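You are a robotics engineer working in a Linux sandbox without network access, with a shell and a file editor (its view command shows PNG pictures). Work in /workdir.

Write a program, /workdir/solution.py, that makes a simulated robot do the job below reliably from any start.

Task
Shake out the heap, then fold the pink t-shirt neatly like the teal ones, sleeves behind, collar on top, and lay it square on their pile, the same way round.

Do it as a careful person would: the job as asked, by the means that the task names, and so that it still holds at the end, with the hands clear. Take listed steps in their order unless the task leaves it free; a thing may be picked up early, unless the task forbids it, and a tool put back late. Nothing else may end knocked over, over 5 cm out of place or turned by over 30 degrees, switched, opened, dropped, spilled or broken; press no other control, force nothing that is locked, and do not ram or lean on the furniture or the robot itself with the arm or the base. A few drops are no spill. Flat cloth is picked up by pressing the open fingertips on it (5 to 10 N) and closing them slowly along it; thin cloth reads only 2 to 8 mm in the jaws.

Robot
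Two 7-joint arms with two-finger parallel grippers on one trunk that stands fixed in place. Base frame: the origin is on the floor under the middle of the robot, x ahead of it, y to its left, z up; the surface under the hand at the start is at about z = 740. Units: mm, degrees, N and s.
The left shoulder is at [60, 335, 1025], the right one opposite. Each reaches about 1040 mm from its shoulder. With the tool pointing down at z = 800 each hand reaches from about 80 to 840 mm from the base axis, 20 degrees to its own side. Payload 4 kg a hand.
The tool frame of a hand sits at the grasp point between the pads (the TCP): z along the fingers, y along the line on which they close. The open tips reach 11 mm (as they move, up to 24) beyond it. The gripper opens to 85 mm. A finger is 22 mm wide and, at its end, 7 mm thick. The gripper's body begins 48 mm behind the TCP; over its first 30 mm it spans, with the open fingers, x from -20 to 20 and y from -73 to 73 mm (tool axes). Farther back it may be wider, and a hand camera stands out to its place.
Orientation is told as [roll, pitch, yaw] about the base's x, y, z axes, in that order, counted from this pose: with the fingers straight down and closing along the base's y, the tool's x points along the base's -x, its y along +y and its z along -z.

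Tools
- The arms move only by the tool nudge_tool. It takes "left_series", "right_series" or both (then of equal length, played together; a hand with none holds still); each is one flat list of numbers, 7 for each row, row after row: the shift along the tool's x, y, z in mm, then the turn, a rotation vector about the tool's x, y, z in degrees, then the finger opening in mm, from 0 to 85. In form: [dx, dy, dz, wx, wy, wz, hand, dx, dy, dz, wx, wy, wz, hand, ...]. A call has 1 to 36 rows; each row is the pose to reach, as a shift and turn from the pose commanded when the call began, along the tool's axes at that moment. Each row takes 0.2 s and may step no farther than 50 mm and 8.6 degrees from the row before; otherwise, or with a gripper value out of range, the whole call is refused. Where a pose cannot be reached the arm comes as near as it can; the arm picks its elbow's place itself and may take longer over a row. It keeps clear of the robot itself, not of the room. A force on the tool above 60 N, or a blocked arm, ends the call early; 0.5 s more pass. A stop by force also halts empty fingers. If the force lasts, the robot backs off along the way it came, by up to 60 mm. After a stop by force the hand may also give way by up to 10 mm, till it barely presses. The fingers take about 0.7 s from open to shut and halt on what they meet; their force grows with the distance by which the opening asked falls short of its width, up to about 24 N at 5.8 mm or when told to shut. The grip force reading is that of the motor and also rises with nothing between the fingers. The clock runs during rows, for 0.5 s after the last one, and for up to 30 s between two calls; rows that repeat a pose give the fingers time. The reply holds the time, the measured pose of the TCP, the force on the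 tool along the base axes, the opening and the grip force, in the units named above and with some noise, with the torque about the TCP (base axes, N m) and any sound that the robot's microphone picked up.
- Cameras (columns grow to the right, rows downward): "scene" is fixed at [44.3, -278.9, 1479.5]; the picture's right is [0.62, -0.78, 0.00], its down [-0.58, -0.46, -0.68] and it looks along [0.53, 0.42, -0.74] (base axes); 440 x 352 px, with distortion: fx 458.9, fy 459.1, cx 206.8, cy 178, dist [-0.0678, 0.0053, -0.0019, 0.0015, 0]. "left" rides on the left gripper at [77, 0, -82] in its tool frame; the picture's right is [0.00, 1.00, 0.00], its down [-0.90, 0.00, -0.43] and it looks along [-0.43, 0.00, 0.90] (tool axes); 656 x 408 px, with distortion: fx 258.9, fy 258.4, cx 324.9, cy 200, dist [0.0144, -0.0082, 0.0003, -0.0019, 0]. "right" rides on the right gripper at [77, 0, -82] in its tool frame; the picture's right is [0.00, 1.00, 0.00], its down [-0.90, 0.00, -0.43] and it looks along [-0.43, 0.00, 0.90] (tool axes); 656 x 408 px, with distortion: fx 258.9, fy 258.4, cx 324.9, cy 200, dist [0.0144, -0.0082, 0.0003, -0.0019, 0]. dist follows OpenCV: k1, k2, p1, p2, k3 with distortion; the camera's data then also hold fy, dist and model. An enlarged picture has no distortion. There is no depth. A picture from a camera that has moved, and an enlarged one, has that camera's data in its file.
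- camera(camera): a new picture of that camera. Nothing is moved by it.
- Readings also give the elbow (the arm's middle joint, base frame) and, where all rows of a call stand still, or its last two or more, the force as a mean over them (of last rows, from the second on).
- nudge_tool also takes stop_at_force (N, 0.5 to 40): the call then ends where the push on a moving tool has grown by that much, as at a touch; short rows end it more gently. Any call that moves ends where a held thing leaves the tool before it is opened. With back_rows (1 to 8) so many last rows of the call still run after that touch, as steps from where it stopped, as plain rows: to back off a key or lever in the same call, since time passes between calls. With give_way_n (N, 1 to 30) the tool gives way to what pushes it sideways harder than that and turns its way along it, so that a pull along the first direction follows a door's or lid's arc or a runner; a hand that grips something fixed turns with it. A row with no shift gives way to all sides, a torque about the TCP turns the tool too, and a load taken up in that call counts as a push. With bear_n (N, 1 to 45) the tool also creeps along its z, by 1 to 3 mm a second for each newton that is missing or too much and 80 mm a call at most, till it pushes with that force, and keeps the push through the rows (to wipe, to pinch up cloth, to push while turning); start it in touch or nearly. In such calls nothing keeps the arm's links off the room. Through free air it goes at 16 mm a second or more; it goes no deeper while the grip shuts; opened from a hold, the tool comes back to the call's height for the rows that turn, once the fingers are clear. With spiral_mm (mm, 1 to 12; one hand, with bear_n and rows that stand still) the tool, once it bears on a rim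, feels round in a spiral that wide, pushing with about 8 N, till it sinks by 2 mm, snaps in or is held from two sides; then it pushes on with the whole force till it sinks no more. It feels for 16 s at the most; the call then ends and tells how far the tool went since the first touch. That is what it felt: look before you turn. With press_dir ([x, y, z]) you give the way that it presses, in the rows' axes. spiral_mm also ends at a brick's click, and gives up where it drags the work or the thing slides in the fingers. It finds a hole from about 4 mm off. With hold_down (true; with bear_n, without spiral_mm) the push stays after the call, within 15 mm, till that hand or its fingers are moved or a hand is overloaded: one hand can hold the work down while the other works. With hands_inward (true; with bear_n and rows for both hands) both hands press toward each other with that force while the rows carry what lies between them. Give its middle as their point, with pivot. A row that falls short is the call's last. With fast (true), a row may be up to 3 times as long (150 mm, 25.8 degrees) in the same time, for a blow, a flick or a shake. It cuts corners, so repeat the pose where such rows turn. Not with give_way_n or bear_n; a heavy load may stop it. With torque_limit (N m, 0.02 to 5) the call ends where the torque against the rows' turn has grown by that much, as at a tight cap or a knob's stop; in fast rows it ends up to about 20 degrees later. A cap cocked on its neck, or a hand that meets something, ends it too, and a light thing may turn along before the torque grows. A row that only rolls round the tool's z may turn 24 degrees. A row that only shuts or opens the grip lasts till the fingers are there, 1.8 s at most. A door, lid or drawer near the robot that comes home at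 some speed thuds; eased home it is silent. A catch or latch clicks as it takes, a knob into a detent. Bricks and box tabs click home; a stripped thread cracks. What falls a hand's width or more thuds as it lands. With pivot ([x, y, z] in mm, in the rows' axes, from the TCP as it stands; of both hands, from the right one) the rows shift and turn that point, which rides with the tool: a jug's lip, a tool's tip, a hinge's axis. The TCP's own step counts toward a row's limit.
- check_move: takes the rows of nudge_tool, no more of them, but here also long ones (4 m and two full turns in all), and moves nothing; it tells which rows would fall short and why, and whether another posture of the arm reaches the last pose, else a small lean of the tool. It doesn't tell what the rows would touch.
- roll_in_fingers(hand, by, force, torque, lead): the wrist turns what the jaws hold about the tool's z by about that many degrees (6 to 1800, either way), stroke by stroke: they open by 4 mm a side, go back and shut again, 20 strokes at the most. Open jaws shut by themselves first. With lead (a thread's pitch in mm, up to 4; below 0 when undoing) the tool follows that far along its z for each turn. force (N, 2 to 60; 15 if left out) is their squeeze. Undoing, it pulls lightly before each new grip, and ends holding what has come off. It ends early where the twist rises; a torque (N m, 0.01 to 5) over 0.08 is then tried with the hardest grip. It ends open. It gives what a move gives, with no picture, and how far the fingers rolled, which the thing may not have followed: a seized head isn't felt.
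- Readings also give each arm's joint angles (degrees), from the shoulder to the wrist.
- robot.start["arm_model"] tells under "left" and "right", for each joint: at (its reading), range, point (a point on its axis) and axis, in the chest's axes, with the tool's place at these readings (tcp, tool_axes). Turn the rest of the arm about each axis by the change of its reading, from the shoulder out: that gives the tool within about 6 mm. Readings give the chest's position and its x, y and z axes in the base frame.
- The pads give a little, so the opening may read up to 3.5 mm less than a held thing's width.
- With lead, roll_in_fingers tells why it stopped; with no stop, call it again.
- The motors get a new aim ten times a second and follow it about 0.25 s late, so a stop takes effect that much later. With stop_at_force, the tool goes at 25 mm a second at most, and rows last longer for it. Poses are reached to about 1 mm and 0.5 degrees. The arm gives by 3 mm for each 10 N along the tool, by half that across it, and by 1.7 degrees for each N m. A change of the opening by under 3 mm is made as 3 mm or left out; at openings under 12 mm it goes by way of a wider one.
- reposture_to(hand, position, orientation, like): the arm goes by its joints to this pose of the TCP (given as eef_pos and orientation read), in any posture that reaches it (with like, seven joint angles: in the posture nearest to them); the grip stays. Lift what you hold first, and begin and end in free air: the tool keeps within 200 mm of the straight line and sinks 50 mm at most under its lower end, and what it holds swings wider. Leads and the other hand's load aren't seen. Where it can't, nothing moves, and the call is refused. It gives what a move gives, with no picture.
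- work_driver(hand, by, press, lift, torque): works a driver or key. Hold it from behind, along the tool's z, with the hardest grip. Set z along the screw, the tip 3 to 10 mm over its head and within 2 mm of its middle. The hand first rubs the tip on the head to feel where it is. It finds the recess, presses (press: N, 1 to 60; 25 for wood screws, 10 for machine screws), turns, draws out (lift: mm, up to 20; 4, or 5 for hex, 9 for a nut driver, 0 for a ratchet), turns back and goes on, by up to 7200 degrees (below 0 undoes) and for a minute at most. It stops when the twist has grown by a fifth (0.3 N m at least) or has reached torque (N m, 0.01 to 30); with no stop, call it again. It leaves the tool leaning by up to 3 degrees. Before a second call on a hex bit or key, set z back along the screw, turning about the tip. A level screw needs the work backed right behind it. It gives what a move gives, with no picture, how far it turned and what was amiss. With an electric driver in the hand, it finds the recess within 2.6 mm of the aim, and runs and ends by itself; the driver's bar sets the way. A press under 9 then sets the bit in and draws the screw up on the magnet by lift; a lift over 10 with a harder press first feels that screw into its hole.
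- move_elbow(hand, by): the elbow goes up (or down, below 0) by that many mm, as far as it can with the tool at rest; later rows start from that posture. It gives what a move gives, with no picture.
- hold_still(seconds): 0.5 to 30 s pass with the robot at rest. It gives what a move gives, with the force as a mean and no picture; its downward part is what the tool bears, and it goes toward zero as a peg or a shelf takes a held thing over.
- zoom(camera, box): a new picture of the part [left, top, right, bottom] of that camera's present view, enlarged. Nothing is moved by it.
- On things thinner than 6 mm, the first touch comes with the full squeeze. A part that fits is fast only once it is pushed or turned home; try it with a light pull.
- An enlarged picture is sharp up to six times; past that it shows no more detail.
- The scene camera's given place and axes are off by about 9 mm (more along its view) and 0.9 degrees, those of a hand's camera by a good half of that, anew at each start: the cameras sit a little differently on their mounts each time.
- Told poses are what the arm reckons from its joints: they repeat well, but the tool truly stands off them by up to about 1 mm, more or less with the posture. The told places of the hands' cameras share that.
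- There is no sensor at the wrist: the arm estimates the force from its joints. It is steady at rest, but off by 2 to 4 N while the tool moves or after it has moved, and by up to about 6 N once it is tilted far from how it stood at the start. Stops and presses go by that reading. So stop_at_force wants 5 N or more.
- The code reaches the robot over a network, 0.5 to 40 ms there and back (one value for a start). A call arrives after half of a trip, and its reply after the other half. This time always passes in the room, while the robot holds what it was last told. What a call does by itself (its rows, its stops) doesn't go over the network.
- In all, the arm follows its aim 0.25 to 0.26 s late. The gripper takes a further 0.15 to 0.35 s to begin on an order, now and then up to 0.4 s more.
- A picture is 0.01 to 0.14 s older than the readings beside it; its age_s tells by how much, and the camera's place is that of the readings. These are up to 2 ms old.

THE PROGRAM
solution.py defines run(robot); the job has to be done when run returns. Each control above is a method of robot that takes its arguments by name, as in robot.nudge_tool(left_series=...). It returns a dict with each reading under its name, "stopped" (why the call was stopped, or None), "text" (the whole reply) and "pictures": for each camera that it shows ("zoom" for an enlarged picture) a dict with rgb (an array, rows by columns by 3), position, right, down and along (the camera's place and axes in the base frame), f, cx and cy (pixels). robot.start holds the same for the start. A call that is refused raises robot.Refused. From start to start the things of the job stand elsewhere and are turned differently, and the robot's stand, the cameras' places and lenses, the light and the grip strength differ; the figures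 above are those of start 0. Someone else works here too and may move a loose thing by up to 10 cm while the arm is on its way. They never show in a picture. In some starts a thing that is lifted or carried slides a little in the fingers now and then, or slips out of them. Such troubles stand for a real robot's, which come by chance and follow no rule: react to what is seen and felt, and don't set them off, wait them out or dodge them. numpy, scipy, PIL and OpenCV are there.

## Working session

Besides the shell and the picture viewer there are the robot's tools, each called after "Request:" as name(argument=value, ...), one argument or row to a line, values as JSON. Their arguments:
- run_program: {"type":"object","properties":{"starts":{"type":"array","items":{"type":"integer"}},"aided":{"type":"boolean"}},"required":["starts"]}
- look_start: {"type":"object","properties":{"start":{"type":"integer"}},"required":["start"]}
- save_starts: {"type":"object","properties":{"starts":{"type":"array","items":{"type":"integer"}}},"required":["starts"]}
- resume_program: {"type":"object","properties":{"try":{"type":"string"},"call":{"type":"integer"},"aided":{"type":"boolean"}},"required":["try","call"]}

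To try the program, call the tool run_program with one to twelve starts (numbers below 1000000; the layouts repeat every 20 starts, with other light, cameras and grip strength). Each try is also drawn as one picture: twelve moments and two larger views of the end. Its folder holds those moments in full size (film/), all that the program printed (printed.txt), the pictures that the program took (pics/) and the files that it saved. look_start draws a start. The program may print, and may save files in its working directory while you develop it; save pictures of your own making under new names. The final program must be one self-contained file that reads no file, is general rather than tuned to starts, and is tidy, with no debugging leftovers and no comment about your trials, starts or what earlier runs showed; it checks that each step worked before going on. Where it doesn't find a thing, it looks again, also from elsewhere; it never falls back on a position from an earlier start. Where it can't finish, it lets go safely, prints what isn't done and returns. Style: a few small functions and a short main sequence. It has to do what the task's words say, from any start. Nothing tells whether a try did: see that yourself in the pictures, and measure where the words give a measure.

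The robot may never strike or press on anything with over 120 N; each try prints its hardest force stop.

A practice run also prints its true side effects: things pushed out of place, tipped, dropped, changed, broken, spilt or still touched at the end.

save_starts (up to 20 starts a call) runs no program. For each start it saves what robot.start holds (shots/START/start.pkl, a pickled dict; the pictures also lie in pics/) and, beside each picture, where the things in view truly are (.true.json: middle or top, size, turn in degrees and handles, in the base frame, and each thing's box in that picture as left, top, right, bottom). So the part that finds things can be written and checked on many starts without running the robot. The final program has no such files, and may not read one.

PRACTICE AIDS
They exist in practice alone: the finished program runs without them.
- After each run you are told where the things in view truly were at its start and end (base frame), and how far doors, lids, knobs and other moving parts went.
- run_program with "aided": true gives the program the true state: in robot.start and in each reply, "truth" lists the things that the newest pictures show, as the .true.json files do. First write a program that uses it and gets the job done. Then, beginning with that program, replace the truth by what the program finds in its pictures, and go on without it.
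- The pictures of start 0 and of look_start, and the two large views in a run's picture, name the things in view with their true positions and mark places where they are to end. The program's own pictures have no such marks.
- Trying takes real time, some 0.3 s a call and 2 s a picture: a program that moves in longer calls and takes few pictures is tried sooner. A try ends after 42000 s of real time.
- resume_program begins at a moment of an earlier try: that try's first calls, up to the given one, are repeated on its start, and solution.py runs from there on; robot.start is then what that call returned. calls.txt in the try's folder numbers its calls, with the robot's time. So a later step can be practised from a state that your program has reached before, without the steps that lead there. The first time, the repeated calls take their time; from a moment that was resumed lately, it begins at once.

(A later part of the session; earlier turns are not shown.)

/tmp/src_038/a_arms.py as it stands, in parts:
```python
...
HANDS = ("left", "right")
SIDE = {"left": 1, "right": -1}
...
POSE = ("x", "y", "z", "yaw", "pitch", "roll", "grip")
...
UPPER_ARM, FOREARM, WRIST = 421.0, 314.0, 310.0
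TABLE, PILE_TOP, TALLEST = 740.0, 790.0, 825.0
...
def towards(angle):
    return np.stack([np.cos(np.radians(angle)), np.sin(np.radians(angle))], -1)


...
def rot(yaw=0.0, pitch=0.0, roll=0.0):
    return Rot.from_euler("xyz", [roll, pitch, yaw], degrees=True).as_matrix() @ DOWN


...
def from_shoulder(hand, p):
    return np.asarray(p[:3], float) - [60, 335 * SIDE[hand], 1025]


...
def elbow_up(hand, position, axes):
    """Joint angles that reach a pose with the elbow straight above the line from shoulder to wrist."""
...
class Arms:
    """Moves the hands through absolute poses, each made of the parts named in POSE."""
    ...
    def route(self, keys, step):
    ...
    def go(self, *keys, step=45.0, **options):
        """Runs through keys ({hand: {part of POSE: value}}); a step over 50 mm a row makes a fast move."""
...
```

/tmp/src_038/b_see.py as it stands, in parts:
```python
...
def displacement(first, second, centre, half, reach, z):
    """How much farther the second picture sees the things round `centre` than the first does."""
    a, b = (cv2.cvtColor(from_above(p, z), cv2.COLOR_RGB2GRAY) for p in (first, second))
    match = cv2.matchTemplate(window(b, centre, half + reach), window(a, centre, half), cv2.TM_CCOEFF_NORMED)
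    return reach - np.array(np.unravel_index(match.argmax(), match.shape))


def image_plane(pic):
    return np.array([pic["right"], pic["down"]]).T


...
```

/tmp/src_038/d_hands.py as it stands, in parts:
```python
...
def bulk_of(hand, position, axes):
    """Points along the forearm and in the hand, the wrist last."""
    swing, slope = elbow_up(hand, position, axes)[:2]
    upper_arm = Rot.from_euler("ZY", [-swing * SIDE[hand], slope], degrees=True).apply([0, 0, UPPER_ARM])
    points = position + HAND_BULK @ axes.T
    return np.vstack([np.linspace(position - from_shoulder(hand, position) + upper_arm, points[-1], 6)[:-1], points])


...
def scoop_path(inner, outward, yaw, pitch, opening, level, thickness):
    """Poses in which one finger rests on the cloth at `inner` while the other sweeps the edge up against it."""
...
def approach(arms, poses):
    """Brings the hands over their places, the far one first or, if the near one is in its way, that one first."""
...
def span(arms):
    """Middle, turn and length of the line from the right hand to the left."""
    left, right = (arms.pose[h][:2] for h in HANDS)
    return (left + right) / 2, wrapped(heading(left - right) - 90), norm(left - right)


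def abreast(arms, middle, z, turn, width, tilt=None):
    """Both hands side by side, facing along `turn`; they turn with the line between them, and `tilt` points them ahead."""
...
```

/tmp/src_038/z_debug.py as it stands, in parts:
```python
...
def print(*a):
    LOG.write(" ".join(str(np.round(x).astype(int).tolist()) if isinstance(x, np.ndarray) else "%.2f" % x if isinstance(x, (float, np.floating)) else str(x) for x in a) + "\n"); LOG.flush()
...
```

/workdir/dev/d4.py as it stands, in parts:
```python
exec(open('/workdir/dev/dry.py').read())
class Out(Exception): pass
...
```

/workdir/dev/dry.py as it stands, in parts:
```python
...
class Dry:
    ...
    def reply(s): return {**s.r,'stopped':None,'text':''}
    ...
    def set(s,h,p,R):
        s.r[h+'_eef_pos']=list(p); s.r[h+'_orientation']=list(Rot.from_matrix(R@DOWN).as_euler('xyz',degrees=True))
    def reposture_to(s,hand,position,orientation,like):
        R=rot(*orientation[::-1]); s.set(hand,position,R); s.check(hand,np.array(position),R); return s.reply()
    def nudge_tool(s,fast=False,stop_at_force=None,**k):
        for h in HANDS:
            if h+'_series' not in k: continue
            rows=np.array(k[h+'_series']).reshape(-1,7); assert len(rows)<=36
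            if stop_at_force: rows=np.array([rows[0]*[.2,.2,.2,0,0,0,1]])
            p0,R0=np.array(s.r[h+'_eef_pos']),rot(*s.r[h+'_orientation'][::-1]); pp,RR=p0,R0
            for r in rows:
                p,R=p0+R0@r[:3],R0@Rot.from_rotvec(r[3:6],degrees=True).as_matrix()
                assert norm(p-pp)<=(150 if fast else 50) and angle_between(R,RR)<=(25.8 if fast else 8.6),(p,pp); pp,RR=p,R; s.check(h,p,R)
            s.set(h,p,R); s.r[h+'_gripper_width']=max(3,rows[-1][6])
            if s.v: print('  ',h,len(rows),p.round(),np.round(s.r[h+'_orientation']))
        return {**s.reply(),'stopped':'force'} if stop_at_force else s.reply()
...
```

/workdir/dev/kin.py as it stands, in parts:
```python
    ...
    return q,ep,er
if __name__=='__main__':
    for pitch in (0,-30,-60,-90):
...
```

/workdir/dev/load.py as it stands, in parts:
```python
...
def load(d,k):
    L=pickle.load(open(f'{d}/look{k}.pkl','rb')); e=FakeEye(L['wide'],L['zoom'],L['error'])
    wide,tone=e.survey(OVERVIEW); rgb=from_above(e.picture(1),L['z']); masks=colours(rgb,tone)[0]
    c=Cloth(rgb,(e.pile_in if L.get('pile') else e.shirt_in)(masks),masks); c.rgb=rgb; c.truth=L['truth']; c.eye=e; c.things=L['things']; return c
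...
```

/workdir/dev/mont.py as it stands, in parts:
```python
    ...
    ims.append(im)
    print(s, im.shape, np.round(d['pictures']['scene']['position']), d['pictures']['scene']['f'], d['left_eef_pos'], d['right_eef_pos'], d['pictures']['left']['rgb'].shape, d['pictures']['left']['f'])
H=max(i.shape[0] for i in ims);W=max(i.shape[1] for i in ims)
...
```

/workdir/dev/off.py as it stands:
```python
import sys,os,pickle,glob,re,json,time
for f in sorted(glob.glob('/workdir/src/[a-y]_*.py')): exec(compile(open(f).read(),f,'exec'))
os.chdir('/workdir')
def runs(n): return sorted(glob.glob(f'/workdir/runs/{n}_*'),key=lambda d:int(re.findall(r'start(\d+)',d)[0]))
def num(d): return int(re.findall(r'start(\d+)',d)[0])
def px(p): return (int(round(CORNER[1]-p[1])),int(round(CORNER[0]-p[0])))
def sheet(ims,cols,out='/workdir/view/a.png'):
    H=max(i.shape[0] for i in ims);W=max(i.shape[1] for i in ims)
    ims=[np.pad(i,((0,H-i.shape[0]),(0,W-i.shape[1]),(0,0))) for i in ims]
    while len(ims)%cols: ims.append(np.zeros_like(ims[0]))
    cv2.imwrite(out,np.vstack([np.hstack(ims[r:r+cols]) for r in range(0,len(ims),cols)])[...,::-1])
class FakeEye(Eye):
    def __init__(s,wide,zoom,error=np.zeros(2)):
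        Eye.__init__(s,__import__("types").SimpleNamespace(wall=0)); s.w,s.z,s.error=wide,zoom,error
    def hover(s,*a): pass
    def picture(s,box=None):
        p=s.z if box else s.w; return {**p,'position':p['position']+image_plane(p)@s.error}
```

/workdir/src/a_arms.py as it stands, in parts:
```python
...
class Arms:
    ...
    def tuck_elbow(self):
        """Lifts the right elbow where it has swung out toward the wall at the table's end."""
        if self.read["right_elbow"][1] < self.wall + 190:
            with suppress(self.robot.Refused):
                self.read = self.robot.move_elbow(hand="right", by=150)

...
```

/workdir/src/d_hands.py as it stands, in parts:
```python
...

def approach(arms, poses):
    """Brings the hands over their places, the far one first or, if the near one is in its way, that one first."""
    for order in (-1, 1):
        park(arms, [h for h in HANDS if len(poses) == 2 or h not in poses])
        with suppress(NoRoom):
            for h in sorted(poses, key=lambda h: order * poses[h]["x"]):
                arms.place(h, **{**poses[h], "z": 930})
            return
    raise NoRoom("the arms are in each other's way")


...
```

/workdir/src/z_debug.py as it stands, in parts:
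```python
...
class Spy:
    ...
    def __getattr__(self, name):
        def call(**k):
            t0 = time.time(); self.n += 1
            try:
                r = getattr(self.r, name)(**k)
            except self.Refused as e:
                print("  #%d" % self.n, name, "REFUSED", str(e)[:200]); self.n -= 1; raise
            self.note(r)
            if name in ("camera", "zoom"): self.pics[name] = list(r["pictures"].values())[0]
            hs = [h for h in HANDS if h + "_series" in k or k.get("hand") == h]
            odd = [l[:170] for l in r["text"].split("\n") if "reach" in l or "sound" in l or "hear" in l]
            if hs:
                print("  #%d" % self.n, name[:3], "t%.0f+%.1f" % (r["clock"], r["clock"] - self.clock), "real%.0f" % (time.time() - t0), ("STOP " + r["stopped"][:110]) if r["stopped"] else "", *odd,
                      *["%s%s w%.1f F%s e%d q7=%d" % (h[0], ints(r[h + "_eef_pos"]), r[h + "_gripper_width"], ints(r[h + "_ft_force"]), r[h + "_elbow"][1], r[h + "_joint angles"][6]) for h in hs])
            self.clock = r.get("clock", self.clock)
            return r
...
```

```bash
cd /workdir && cat > dev/wb.py <<'E'
exec(open('/workdir/dev/load.py').read())
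R=[]
for run in sys.argv[1:]:
  for d in runs(run):
    L=open(d+'/log.txt').read().split('\n')
    for i,l in enumerate(L):
        if l.startswith('SCOOP'):
            g={m[0]:(np.array(eval(m[1]),float),towards(int(m[2])),*eval(m[3])) for m in re.findall(r'(left|right) (\[.*?\]) (-?\d+) (\[.*?\])',l)}
            for j,x in enumerate(L[i+1:i+14]):
                ms=re.findall(r'([lr])\[(-?\d+), (-?\d+), (\d+)\] w[\d.]+ F\[.*?\] e(-?\d+)',x)
                if ms and all(int(m[3])<778 for m in ms):
                    for m in ms:
                        h=dict(l='left',r='right')[m[0]]
                        if h in g:
                            p=np.array(m[1:4],float); ax=rot(*g[h][2:]); q=elbow_up(h,p,ax); q2=elbow_up(h,p+[0,0,100],ax)
                            R.append((abs(q[5]),abs(q2[5]),run,num(d),h,p[:2].astype(int).tolist(),list(g[h][2:]),int(q[4]),int(q[5]),int(m[4]),int(int(m[4])-bulk_of(h,p,ax)[0][1]),L[i+j+2][:9] if L[i+j+2].startswith('HOLD') else 'fold'))
                    break
A=np.array([(r[0],r[4]=='right',r[10],r[9]) for r in R])
for h in (0,1):
    b=[0,10,15,20,25,30,35,40,50,70,120]
    print('lr'[h],' | '.join(f"{a}: n{s.sum()} {int(A[s,2].min())}..{int(A[s,2].max())}" for a,c in zip(b,b[1:]) for s in [(A[:,1]==h)&(A[:,0]>=a)&(A[:,0]<c)] if s.any()))
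for r in sorted([r for r in R if r[4]=='right'],key=lambda r:r[9])[:22]: print(int(r[0]),int(r[1]),*r[2:])
print()
for r in sorted([r for r in R if r[4]=='right'],key=lambda r:r[10])[:12]: print(int(r[0]),int(r[1]),*r[2:])
print()
for r in sorted([r for r in R if r[4]=='right'],key=lambda r:r[0])[:60:3]: print(int(r[0]),int(r[1]),*r[2:])
E
python3 dev/wb.py 028 029 030 034 035
```

```text
l 0: n3 -15..-1 | 10: n25 -41..28 | 15: n80 -16..25 | 20: n119 -27..34 | 25: n117 -34..25 | 30: n48 -15..21 | 35: n17 -11..38 | 40: n78 -15..17 | 50: n238 -5..19 | 70: n18 3..10
r 0: n41 -55..25 | 10: n53 -103..21 | 15: n127 -71..81 | 20: n187 -35..4 | 25: n23 -17..5 | 30: n13 -10..2 | 35: n15 -58..1 | 40: n62 -33..3 | 50: n290 -30..4 | 70: n10 -21..2
16 29 034 23 right [412, -366] [-315, -18] -79 16 -485 -71 fold
14 25 028 3 right [409, -366] [37, -18] -96 14 -475 -66 fold
14 13 034 39 right [486, -264] [-154, 24] 39 -14 -426 -103 HOLD shou
7 19 028 12 right [471, -344] [-163, 18] 70 -7 -417 -53 fold
7 17 034 21 right [457, -336] [-166, 18] 46 -7 -410 -55 fold
7 18 034 39 right [469, -333] [-163, 18] 64 -7 -408 -53 fold
6 17 034 21 right [464, -316] [-166, 18] 43 -6 -381 -42 fold
12 35 034 21 right [344, -382] [-131, 0] 0 12 -378 -7 HOLD hem
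58 66 034 23 right [597, -178] [-82, 36] -42 58 -377 -27 fold
6 25 035 41 right [448, -340] [-165, 12] -37 6 -371 -20 fold
4 18 035 52 right [481, -314] [-167, 18] 61 -4 -368 -32 fold
14 36 034 28 right [361, -371] [-154, 0] 0 14 -367 -5 HOLD tips
18 38 034 32 right [394, -373] [-113, 0] 0 18 -367 -5 HOLD hem
5 25 028 8 right [449, -328] [-165, 12] -35 5 -365 -22 fold
5 25 034 21 right [448, -336] [-169, 12] -31 5 -362 -17 fold
58 66 035 51 right [616, -152] [-83, 36] -43 58 -359 -25 fold
22 41 028 3 right [370, -291] [-78, 12] -31 22 -356 -7 HOLD shou
5 16 028 12 right [472, -297] [-167, 18] 36 -5 -353 -30 fold
2 23 034 31 right [433, -329] [-172, 12] -41 2 -353 -15 fold
66 75 034 39 right [607, -152] [-71, 36] -37 66 -352 -23 fold
67 76 035 52 right [616, -147] [-71, 36] -37 67 -351 -25 fold
57 66 034 31 right [626, -141] [-84, 36] -43 57 -350 -22 fold

14 13 034 39 right [486, -264] [-154, 24] 39 -14 -426 -103 HOLD shou
16 29 034 23 right [412, -366] [-315, -18] -79 16 -485 -71 fold
14 25 028 3 right [409, -366] [37, -18] -96 14 -475 -66 fold
38 44 034 20 right [470, -66] [-88, 36] -69 38 -331 -58 fold
7 17 034 21 right [457, -336] [-166, 18] 46 -7 -410 -55 fold
7 19 028 12 right [471, -344] [-163, 18] 70 -7 -417 -53 fold
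7 18 034 39 right [469, -333] [-163, 18] 64 -7 -408 -53 fold
18 32 034 27 right [357, -76] [-86, 18] -60 18 -262 -46 HOLD hem
6 17 034 21 right [464, -316] [-166, 18] 43 -6 -381 -42 fold
14 7 034 21 right [459, -167] [-153, 24] 9 -14 -283 -39 HOLD shou
7 25 030 16 right [392, -248] [-136, 12] -80 7 -338 -36 HOLD shou
20 35 034 27 right [357, -108] [-82, 18] -57 20 -273 -35 HOLD hem

1 23 035 50 right [432, -339] [-181, 12] 2 1 -343 -5 fold
2 20 035 49 right [445, -78] [-147, 18] 7 2 -196 -5 HOLD shou
2 23 035 42 right [437, -288] [-175, 12] 10 2 -309 -4 fold
3 23 035 53 right [438, -286] [-168, 12] -21 3 -321 -12 fold
3 24 030 15 right [436, -286] [-164, 12] -36 3 -331 -19 fold
4 24 028 5 right [417, -202] [-169, 12] 35 4 -239 6 fold
4 18 035 52 right [481, -314] [-167, 18] 61 -4 -368 -32 fold
4 25 035 49 right [444, -251] [-171, 12] 9 4 -284 -2 fold
5 18 035 42 right [453, -194] [-172, 18] -57 -5 -219 19 HOLD shou
5 25 028 8 right [449, -328] [-165, 12] -35 5 -365 -22 fold
6 17 034 21 right [464, -316] [-166, 18] 43 -6 -381 -42 fold
6 15 034 27 right [452, -256] [-163, 18] 19 -6 -319 -24 fold
7 26 035 40 right [433, -221] [-182, 12] 38 7 -237 13 fold
7 17 034 21 right [457, -336] [-166, 18] 46 -7 -410 -55 fold
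11 32 034 25 right [390, -212] [-182, 6] 12 11 -243 2 fold
12 32 030 17 right [413, -243] [-171, 6] 3 12 -277 -3 fold
12 32 035 54 right [410, -235] [-177, 6] 6 12 -264 1 fold
13 31 028 4 right [418, -251] [-34, -12] 46 13 -227 20 fold
13 35 030 2 right [327, -192] [-142, 0] 0 13 -239 -11 HOLD tips
13 33 035 55 right [420, -297] [-141, 6] -14 13 -333 -10 fold
```

```bash
cd /workdir && cat > dev/km.py <<'E'
exec(open('/workdir/dev/dry.py').read())
AX=np.array([[0,0,-1],[0,1,0],[0,0,1],[0,1,0],[0,0,1],[0,1,0],[0,0,1.]]); LEN=[0,UPPER_ARM,0,FOREARM,0,WRIST,0]
def fk(q):
    R=np.eye(3);p=np.zeros(3);P=[];A=[]
    for r,a,l in zip(Rot.from_rotvec(AX*q[:,None]).as_matrix(),AX,LEN):
        P.append(p);A.append(R@a);R=R@r;p=p+l*R[:,2]
    return np.array(P),np.array(A),p,R@np.diag([-1,-1,1])
W=np.ones(7); DAMP=0.01; SUB=10
def follow(h,q,p1,R1):
    M=np.diag([1.,SIDE[h],1]); p1=M@from_shoulder(h,p1); R1=M@R1@M; worst=0
    for left in [*range(SUB,0,-1),1,1]:
        P,A,p,R=fk(q); worst=max(worst,P[3][1])
        J=np.hstack([np.cross(A,p-P)/1000,A]).T*W
        e=np.r_[(p1-p)/1000,Rot.from_matrix(R1@R.T).as_rotvec()]/left
        q=q+W*(J.T@np.linalg.solve(J@J.T+DAMP**2*np.eye(6),e))
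    return q,worst
class Kin(Dry):
    def upd(s,h,q):
        s.r[h+'_joint angles']=np.degrees(q).tolist(); s.r[h+'_elbow']=(fk(q)[0][3]*[1,SIDE[h],1]+[60,335*SIDE[h],1025]).tolist()
    def reposture_to(s,hand,position,orientation,like):
        s.upd(hand,np.radians(like)); return Dry.reposture_to(s,hand,position,orientation,like)
    def nudge_tool(s,**k):
        for h in HANDS:
            if h+'_series' not in k: continue
            p0,R0=np.array(s.r[h+'_eef_pos']),rot(*s.r[h+'_orientation'][::-1]); q=np.radians(s.r[h+'_joint angles'])
            rows=np.array(k[h+'_series']).reshape(-1,7)
            if k.get('stop_at_force'): rows=rows[:1]*.2
            for r in rows: q,w=follow(h,q,p0+R0@r[:3],R0@Rot.from_rotvec(r[3:6],degrees=True).as_matrix())
            s.upd(h,q)
        k.pop('bear_n',0); r=Dry.nudge_tool(s,**k)
        if 'right_series' in k: s.trace.append((np.array(r['right_eef_pos']),r['right_elbow'][1],r['right_joint angles']))
        return r
Kin.trace=[]
if __name__=='__main__':
    r=Kin(['runs/035_start40/look1.pkl']); arms=Arms(r); arms.wall=-2000
    def tell(t): print(t,*[np.round(arms.read[h+k]).astype(int).tolist() for h in HANDS for k in ('_joint angles','_elbow')])
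    grips = dict(left=(np.array([629., -72]), towards(-50), 30, -12), right=(np.array([489., -223]), towards(-50), -140, 30))
    paths = {h: scoop_path(*grip, 46, TABLE + 8, 0) for h, grip in grips.items()}
    approach(arms, {h: path[0] for h, path in paths.items()}); tell("approach")
    arms.go({h: {**path[0], "z": TABLE + 125} for h, path in paths.items()}, step=120); tell("865")
    arms.go({h: {**path[0], "z": path[0]["z"] + 15} for h, path in paths.items()}, *[dict(zip(paths, keys)) for keys in zip(*paths.values())]); tell("scoop")
    (start, turn, width), middle, height = span(arms), np.array([520, -20]), 1200
    keys = [{h: dict(z=855 - 25 * SIDE[h] * np.sin(np.radians(turn))) for h in HANDS},
            abreast(arms, start * 0.8 + middle * 0.2, 930, turn * 0.55, width * 0.97), abreast(arms, middle, height, 0, width * 0.97, 50)]
    for row in arms.route(keys, 100):
        arms.go({h: dict(zip(POSE, p)) for h, (p, _) in row.items()}, step=140); tell("row")
E
python3 dev/km.py; python3 - <<'E'
import pickle
s=pickle.load(open('/workdir/shots/0/start.pkl','rb'))
print(s['arm_model']['right'])
E
```

```text
approach [42, 60, 0, 32, 12, 81, 107] [331, 94, 1238] [-2, 15, 0, 123, -48, 27, 83] [167, -339, 1432]
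865 [42, 65, 0, 32, 12, 79, 107] [345, 82, 1203] [-13, 24, -13, 128, -70, 15, 108] [228, -373, 1409]
scoop [41, 66, 1, 47, 12, 64, 103] [350, 82, 1195] [1, 39, 1, 134, -130, 25, 169] [325, -330, 1352]
row [41, 63, 0, 44, 12, 69, 104] [342, 89, 1217] [-4, 33, -6, 134, -122, 18, 161] [289, -352, 1378]
row [41, 60, 0, 40, 12, 76, 106] [336, 95, 1233] [-16, 28, -21, 132, -107, 9, 145] [253, -389, 1395]
row [42, 52, 4, 48, 9, 80, 89] [305, 114, 1286] [-11, 20, -11, 115, -39, 37, 92] [204, -364, 1419]
row [40, 35, 4, 68, 7, 65, 86] [246, 178, 1369] [-1, 10, -9, 115, -29, 33, 77] [131, -337, 1440]
row [39, 21, 5, 82, 6, 54, 82] [178, 238, 1417] [8, 2, -9, 112, -11, 30, 57] [75, -333, 1446]
row [41, 9, 8, 92, 8, 44, 74] [110, 292, 1441] [12, -3, -14, 110, 11, 30, 36] [38, -339, 1445]
row [44, -2, 8, 99, 20, 38, 58] [51, 344, 1446] [11, -6, -22, 107, 30, 31, 19] [16, -344, 1444]
{'at': [-6.3, 20.17, -45.09, 85.57, 14.35, 80.2, 140.57], 'range': [[-175.0, 175.0], [-126.0, 126.0], [-175.0, 175.0], [2.0, 145.0], [-175.0, 175.0], [-117.0, 117.0], [-175.0, 175.0]], 'point': [[60.0, -330.0, -128.4], [59.4, -335.3, 0.0], [130.8, -349.6, 197.5], [199.2, -352.7, 396.5], [354.0, -217.1, 362.6], [434.5, -150.7, 344.6], [434.4, -150.5, 177.1]], 'axis': [[0.0, 0.0, 1.0], [0.1097, 0.994, 0.0], [-0.3427, 0.0378, -0.9387], [-0.5834, 0.7746, 0.2442], [-0.7607, -0.6265, 0.1701], [-0.6357, 0.7719, -0.0001], [-0.0001, 0.0, 1.0]], 'slides': [False, False, False, False, False, False, False], 'tcp': [434.4, -150.5, 35.1], 'tool_axes': [[-1.0, -0.0008, -0.0001], [-0.0008, 1.0, 0.0], [0.0001, 0.0, -1.0]]}
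```

```bash
cd /workdir && cat > dev/km2.py <<'E'
__name__='x'
exec(open('/workdir/dev/km.py').read())
obs=[[eval(x) for x in re.findall(r'\[.*?\]',l)] for l in open('runs/039_start108/log.txt') if l.startswith('NOTE') and 'tuck' not in l]
tuck=[[eval(x) for x in re.findall(r'\[.*?\]',l)] for l in open('runs/039_start108/log.txt') if 'tuck' in l][0]
def trial(second):
    r=Kin(['runs/035_start40/look1.pkl']); arms=Arms(r); arms.wall=-2000; out=[]; o=obs[10*second:]
    def tell(t): out.append([arms.read[h+'_joint angles'] for h in HANDS])
    grips = dict(left=(np.array([629., -72]), towards(-50), 30, -12), right=(np.array([489., -223]), towards(-50), -140, 30))
    paths = {h: scoop_path(*grip, 46, TABLE + 8, 0) for h, grip in grips.items()}
    approach(arms, {h: path[0] for h, path in paths.items()}); r.upd('left',np.radians(o[0][0])); r.upd('right',np.radians(o[0][2])); arms.read=r.reply(); tell("approach")
    arms.go({h: {**path[0], "z": TABLE + 125} for h, path in paths.items()}, step=120); tell("865")
    arms.go({h: {**path[0], "z": path[0]["z"] + 15} for h, path in paths.items()}, *[dict(zip(paths, keys)) for keys in zip(*paths.values())]); tell("scoop")
    if not second: r.upd('right',np.radians(tuck[2]))
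    (start, turn, width), middle, height = span(arms), np.array([520, -20]), 1200
    keys = [{h: dict(z=855 - 25 * SIDE[h] * np.sin(np.radians(turn))) for h in HANDS},
            abreast(arms, start * 0.8 + middle * 0.2, 930, turn * 0.55, width * 0.97), abreast(arms, middle, height, 0, width * 0.97, 50)]
    for row in arms.route(keys, 100):
        arms.go({h: dict(zip(POSE, p)) for h, (p, _) in row.items()}, step=140); tell("row")
    return out
O=np.array([[o[0],o[2]] for o in obs])
for SUB in (1,2,10):
 for DAMP in (.01,.1):
  for w in (1,.7,.5,.3):
    W=np.array([1,1,1,1,w,w,w]); D=np.array(trial(0)+trial(1))-O
    print(SUB,DAMP,w,'left',np.sqrt((D[:,0]**2).mean()).round(1),'right',np.sqrt((D[:,1]**2).mean(1)).round().astype(int))
E
python3 dev/km2.py
```

```text
1 0.01 1 left 2.5 right [ 0  6 51  1  1 11 11 12 11  5  0  6 51 42 25 60 34 33 30 28]
1 0.01 0.7 left 1.9 right [  0   2   6   1   1   9   9  10   8   4   0   2   6   7  10  47 354 423
 450 450]
1 0.01 0.5 left 2.0 right [ 0  2  3  1  2  8  8  8  6  8  0  2  4  4  4 13 14 23 28 28]
1 0.01 0.3 left 3.0 right [ 0  4  1  1  2  7  7  7  5 13  0  5  1  2  3 15 29 51 66 81]
1 0.1 1 left 2.5 right [ 0  6  4  2  2  5  5  6  4  2  0  7 51 44 32 24  8  2  2  7]
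1 0.1 0.7 left 1.9 right [ 0  6  2  2  3  6  5  5  3  3  0  7  3  3  6 13  7  8  7  8]
1 0.1 0.5 left 1.8 right [ 0  7  2  2  4  7  4  4  2  6  0  8  1  3  7 11  8 12 14 11]
1 0.1 0.3 left 3.4 right [ 0  9  4  3  6 14  7  4  3 10  0 10  3  5  9 19 13 17 24 28]
2 0.01 1 left 2.3 right [ 0  6 51  1  1  7  7  8  7  4  0  6 51 42 25 16 15 14 13  9]
2 0.01 0.7 left 1.8 right [ 0  2  4  1  1  6  6  6  5  6  0  2  6  6  8 11  8  6  5  2]
2 0.01 0.5 left 2.3 right [ 0  2  1  1  2  6  6  6  5 10  0  2  2  2  1  7 13 22 25 24]
2 0.01 0.3 left 5.6 right [ 0  5  2  1  2  5  5  5  5 17  0  5  2  3  5  8 22 47 66 80]
2 0.1 1 left 2.4 right [ 0  6  4  2  2  4  5  5  4  2  0  6 51 43 31 21  4  3  3  7]
2 0.1 0.7 left 1.8 right [0 5 2 2 3 5 4 5 2 3 0 6 3 3 6 9 6 8 7 9]
2 0.1 0.5 left 1.7 right [ 0  6  2  2  3  6  4  4  2  5  0  7  1  3  6  9  8 12 14 10]
2 0.1 0.3 left 3.4 right [ 0  9  4  3  5 12  5  4  2  8  0 10  3  5  9 17 10 17 27 36]
10 0.01 1 left 2.3 right [ 0  5 51  1  1  2  3  3  5  4  0  6 51 42 25  1  2  2  3  8]
10 0.01 0.7 left 1.7 right [ 0  1  2  1  2  3  3  4  5  7  0  1  3  3  3  6  9 11 11 15]
10 0.01 0.5 left 2.0 right [ 0  3  1  1  2  4  3  4  5 11  0  3  1  2  3  4 10 18 17 17]
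10 0.01 0.3 left 5.7 right [ 0  5  3  1  2  4  4  4  6 18  0  6  3  4  6  2 15 41 66 80]
10 0.1 1 left 2.4 right [ 0  5  4  1  2  2  2  3  2  3  0  6 51 43 30  8  3  3  3  8]
10 0.1 0.7 left 1.7 right [0 4 1 1 2 3 3 4 2 2 0 4 2 2 4 3 5 7 5 7]
10 0.1 0.5 left 1.6 right [ 0  5  2  2  3  4  3  4  2  4  0  6  1  3  5  4  7 12 11  6]
10 0.1 0.3 left 3.4 right [ 0  8  4  3  4  8  4  4  2  7  0  8  3  5  8 12  8 20 39 76]
```

```bash
cd /workdir && cat > dev/t1.py <<'E'
exec(open('/workdir/dev/load.py').read())
d='runs/038_start108'
def W(k):
    L=pickle.load(open(f'{d}/look{k}.pkl','rb')); p=L['wide']; return {**p,'position':p['position']+image_plane(p)@L['error']}
w0=W(2)
print([(k,displacement(w0,W(k),np.array([560,-320.]),60,20,820).tolist()) for k in (3,4,5,6,7,8,9,10,12,13,14,21)])
E
python3 dev/t1.py;  awk '{printf "%s:%.1f%s ", $1,$2-p,substr($4,1,1); p=$2} /zoom/{n++; print "-> look " n-2}' runs/038_start107/calls.txt | sed -n '22,25p'; ls runs/038_start107/film; for s in 100 105 109; do awk '{printf "%s:%.1f%s ", $1,$2-p,substr($4,1,1); p=$2} /zoom/{n++; print "-> look " n-2}' runs/038_start$s/calls.txt | tail -3; done; grep -c move_elbow runs/038*/calls.txt
```

```text
[(3, [0, 0]), (4, [-1, 0]), (5, [0, 0]), (6, [0, 0]), (7, [6, -7]), (8, [7, -7]), (9, [7, -7]), (10, [7, -7]), (12, [7, -7]), (13, [7, -7]), (14, [7, -7]), (21, [7, -7])]
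361:4.8r 362:4.7r 363:2.6r 364:0.8m 365:1.4n 366:0.9m 367:2.5n 368:3.6n 369:3.6n 370:1.7n 371:0.9n 372:3.0r 373:4.6r 374:4.3r 375:1.5n 376:0.0c 377:0.7z -> look 20
378:4.5r 379:3.2r 380:3.5r 381:1.3n 382:2.5n 383:3.1n 384:2.8n 385:1.1n 386:1.1n 387:2.5r 388:2.4r 389:4.2r 390:1.7n 391:0.0c 392:0.7z -> look 21
393:4.4r 394:6.3r 395:9.3r 396:1.2n 397:4.1n 398:3.3n 399:4.0n 400:1.2n 401:1.5n 402:5.5r 403:4.1r 404:1.8r 405:1.7n 406:0.0c 407:0.7z -> look 22
408:3.0r 409:0.7n 410:0.0c 411:0.7z -> look 23
00_0s.png
01_51s.png
02_90s.png
03_152s.png
04_215s.png
05_355s.png
06_499s.png
07_733s.png
08_857s.png
09_1061s.png
10_1242s.png
11_1489s.png
219:4.2r 220:6.3r 221:8.4r 222:1.3n 223:3.2n 224:3.3n 225:4.0n 226:1.4n 227:2.2n 228:5.1r 229:3.8r 230:2.9r 231:1.5n 232:0.0c 233:0.6z -> look 14
234:3.3r 235:0.7n 236:0.0c 237:0.7z -> look 15
238:3.3r 239:6.6r 240:7.8r 241:1.3n 242:2.7n 243:2.2n 244:3.0n 245:3.5n 246:1.7n 247:1.0n 248:1.3n 249:3.2r 250:5.3r 251:2.3r 252:1.3n 253:0.0c 254:0.6z -> look 16
184:4.2r 185:7.7r 186:7.2r 187:1.2n 188:2.8n 189:3.3n 190:3.9n 191:2.3n 192:1.3n 193:4.3r 194:4.8r 195:1.9r 196:1.7n 197:0.1c 198:0.6z -> look 12
199:4.8r 200:0.7n 201:0.0c 202:0.7z -> look 13
203:3.5r 204:6.5r 205:7.1r 206:1.5n 207:3.2n 208:2.3n 209:2.7n 210:2.8n 211:2.5n 212:1.0n 213:2.1n 214:3.2r 215:5.0r 216:1.9r 217:1.5n 218:0.1c 219:0.7z -> look 14
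933:4.4r 934:5.9r 935:9.0r 936:1.2n 937:3.5n 938:3.4n 939:3.2n 940:1.3n 941:1.6n 942:5.5r 943:3.4r 944:1.8r 945:1.6n 946:0.0c 947:0.6z -> look 53
948:3.3r 949:0.7n 950:0.0c 951:0.7z -> look 54
952:3.4r 953:6.8r 954:7.8r 955:1.3n 956:3.4n 957:2.3n 958:2.7n 959:3.5n 960:1.7n 961:0.9n 962:1.8n 963:4.1r 964:2.8r 965:1.9r 966:1.5n 967:0.0c 968:0.7z -> look 55
runs/038_start100/calls.txt:11
runs/038_start101/calls.txt:1
runs/038_start103/calls.txt:4
runs/038_start104/calls.txt:1
runs/038_start105/calls.txt:14
runs/038_start106/calls.txt:10
runs/038_start107/calls.txt:62
runs/038_start108/calls.txt:7
runs/038_start109/calls.txt:60
runs/038_start111/calls.txt:1
runs/038_start118/calls.txt:11
runs/038_start119/calls.txt:4
```

```bash
cd /workdir; ls; ls src dev; wc -l src/*; cat dev/final.sh
```

```text
__pycache__
dev
log.txt
pics
runs
shots
solution.py
src
start0
view
dev:
aa.py
act.py
base.py
br.py
cam.py
cr.py
cs.py
d1.py
d2.py
d3.py
d4.py
dry.py
ed.py
el.py
ex.py
final.sh
fl.py
fm.py
folds.py
hem.py
k2.py
k3.py
kin.py
km.py
km2.py
lay.py
layouts.py
lg.sh
lk.py
load.py
looks.py
m.py
mk.sh
mont.py
ms.py
nh.py
o.py
off.py
pk.py
pol.py
pv.py
rb.py
see.py
seq.py
sh.py
show.py
sides.py
sl.py
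st.py
st.sh
stack.py
t1.py
top.py
top2.py
tr.py
vis.py
wb.py

src:
a_arms.py
b_see.py
c_shape.py
d_hands.py
e_shake.py
f_fold.py
g_main.py
z_debug.py
  219 src/a_arms.py
  183 src/b_see.py
  149 src/c_shape.py
  244 src/d_hands.py
  168 src/e_shake.py
  156 src/f_fold.py
   20 src/g_main.py
  110 src/z_debug.py
 1249 total
cd /workdir; cat src/[a-y]_*.py | grep -v 'print("NOTE' > solution.py; python3 -m py_compile solution.py
```

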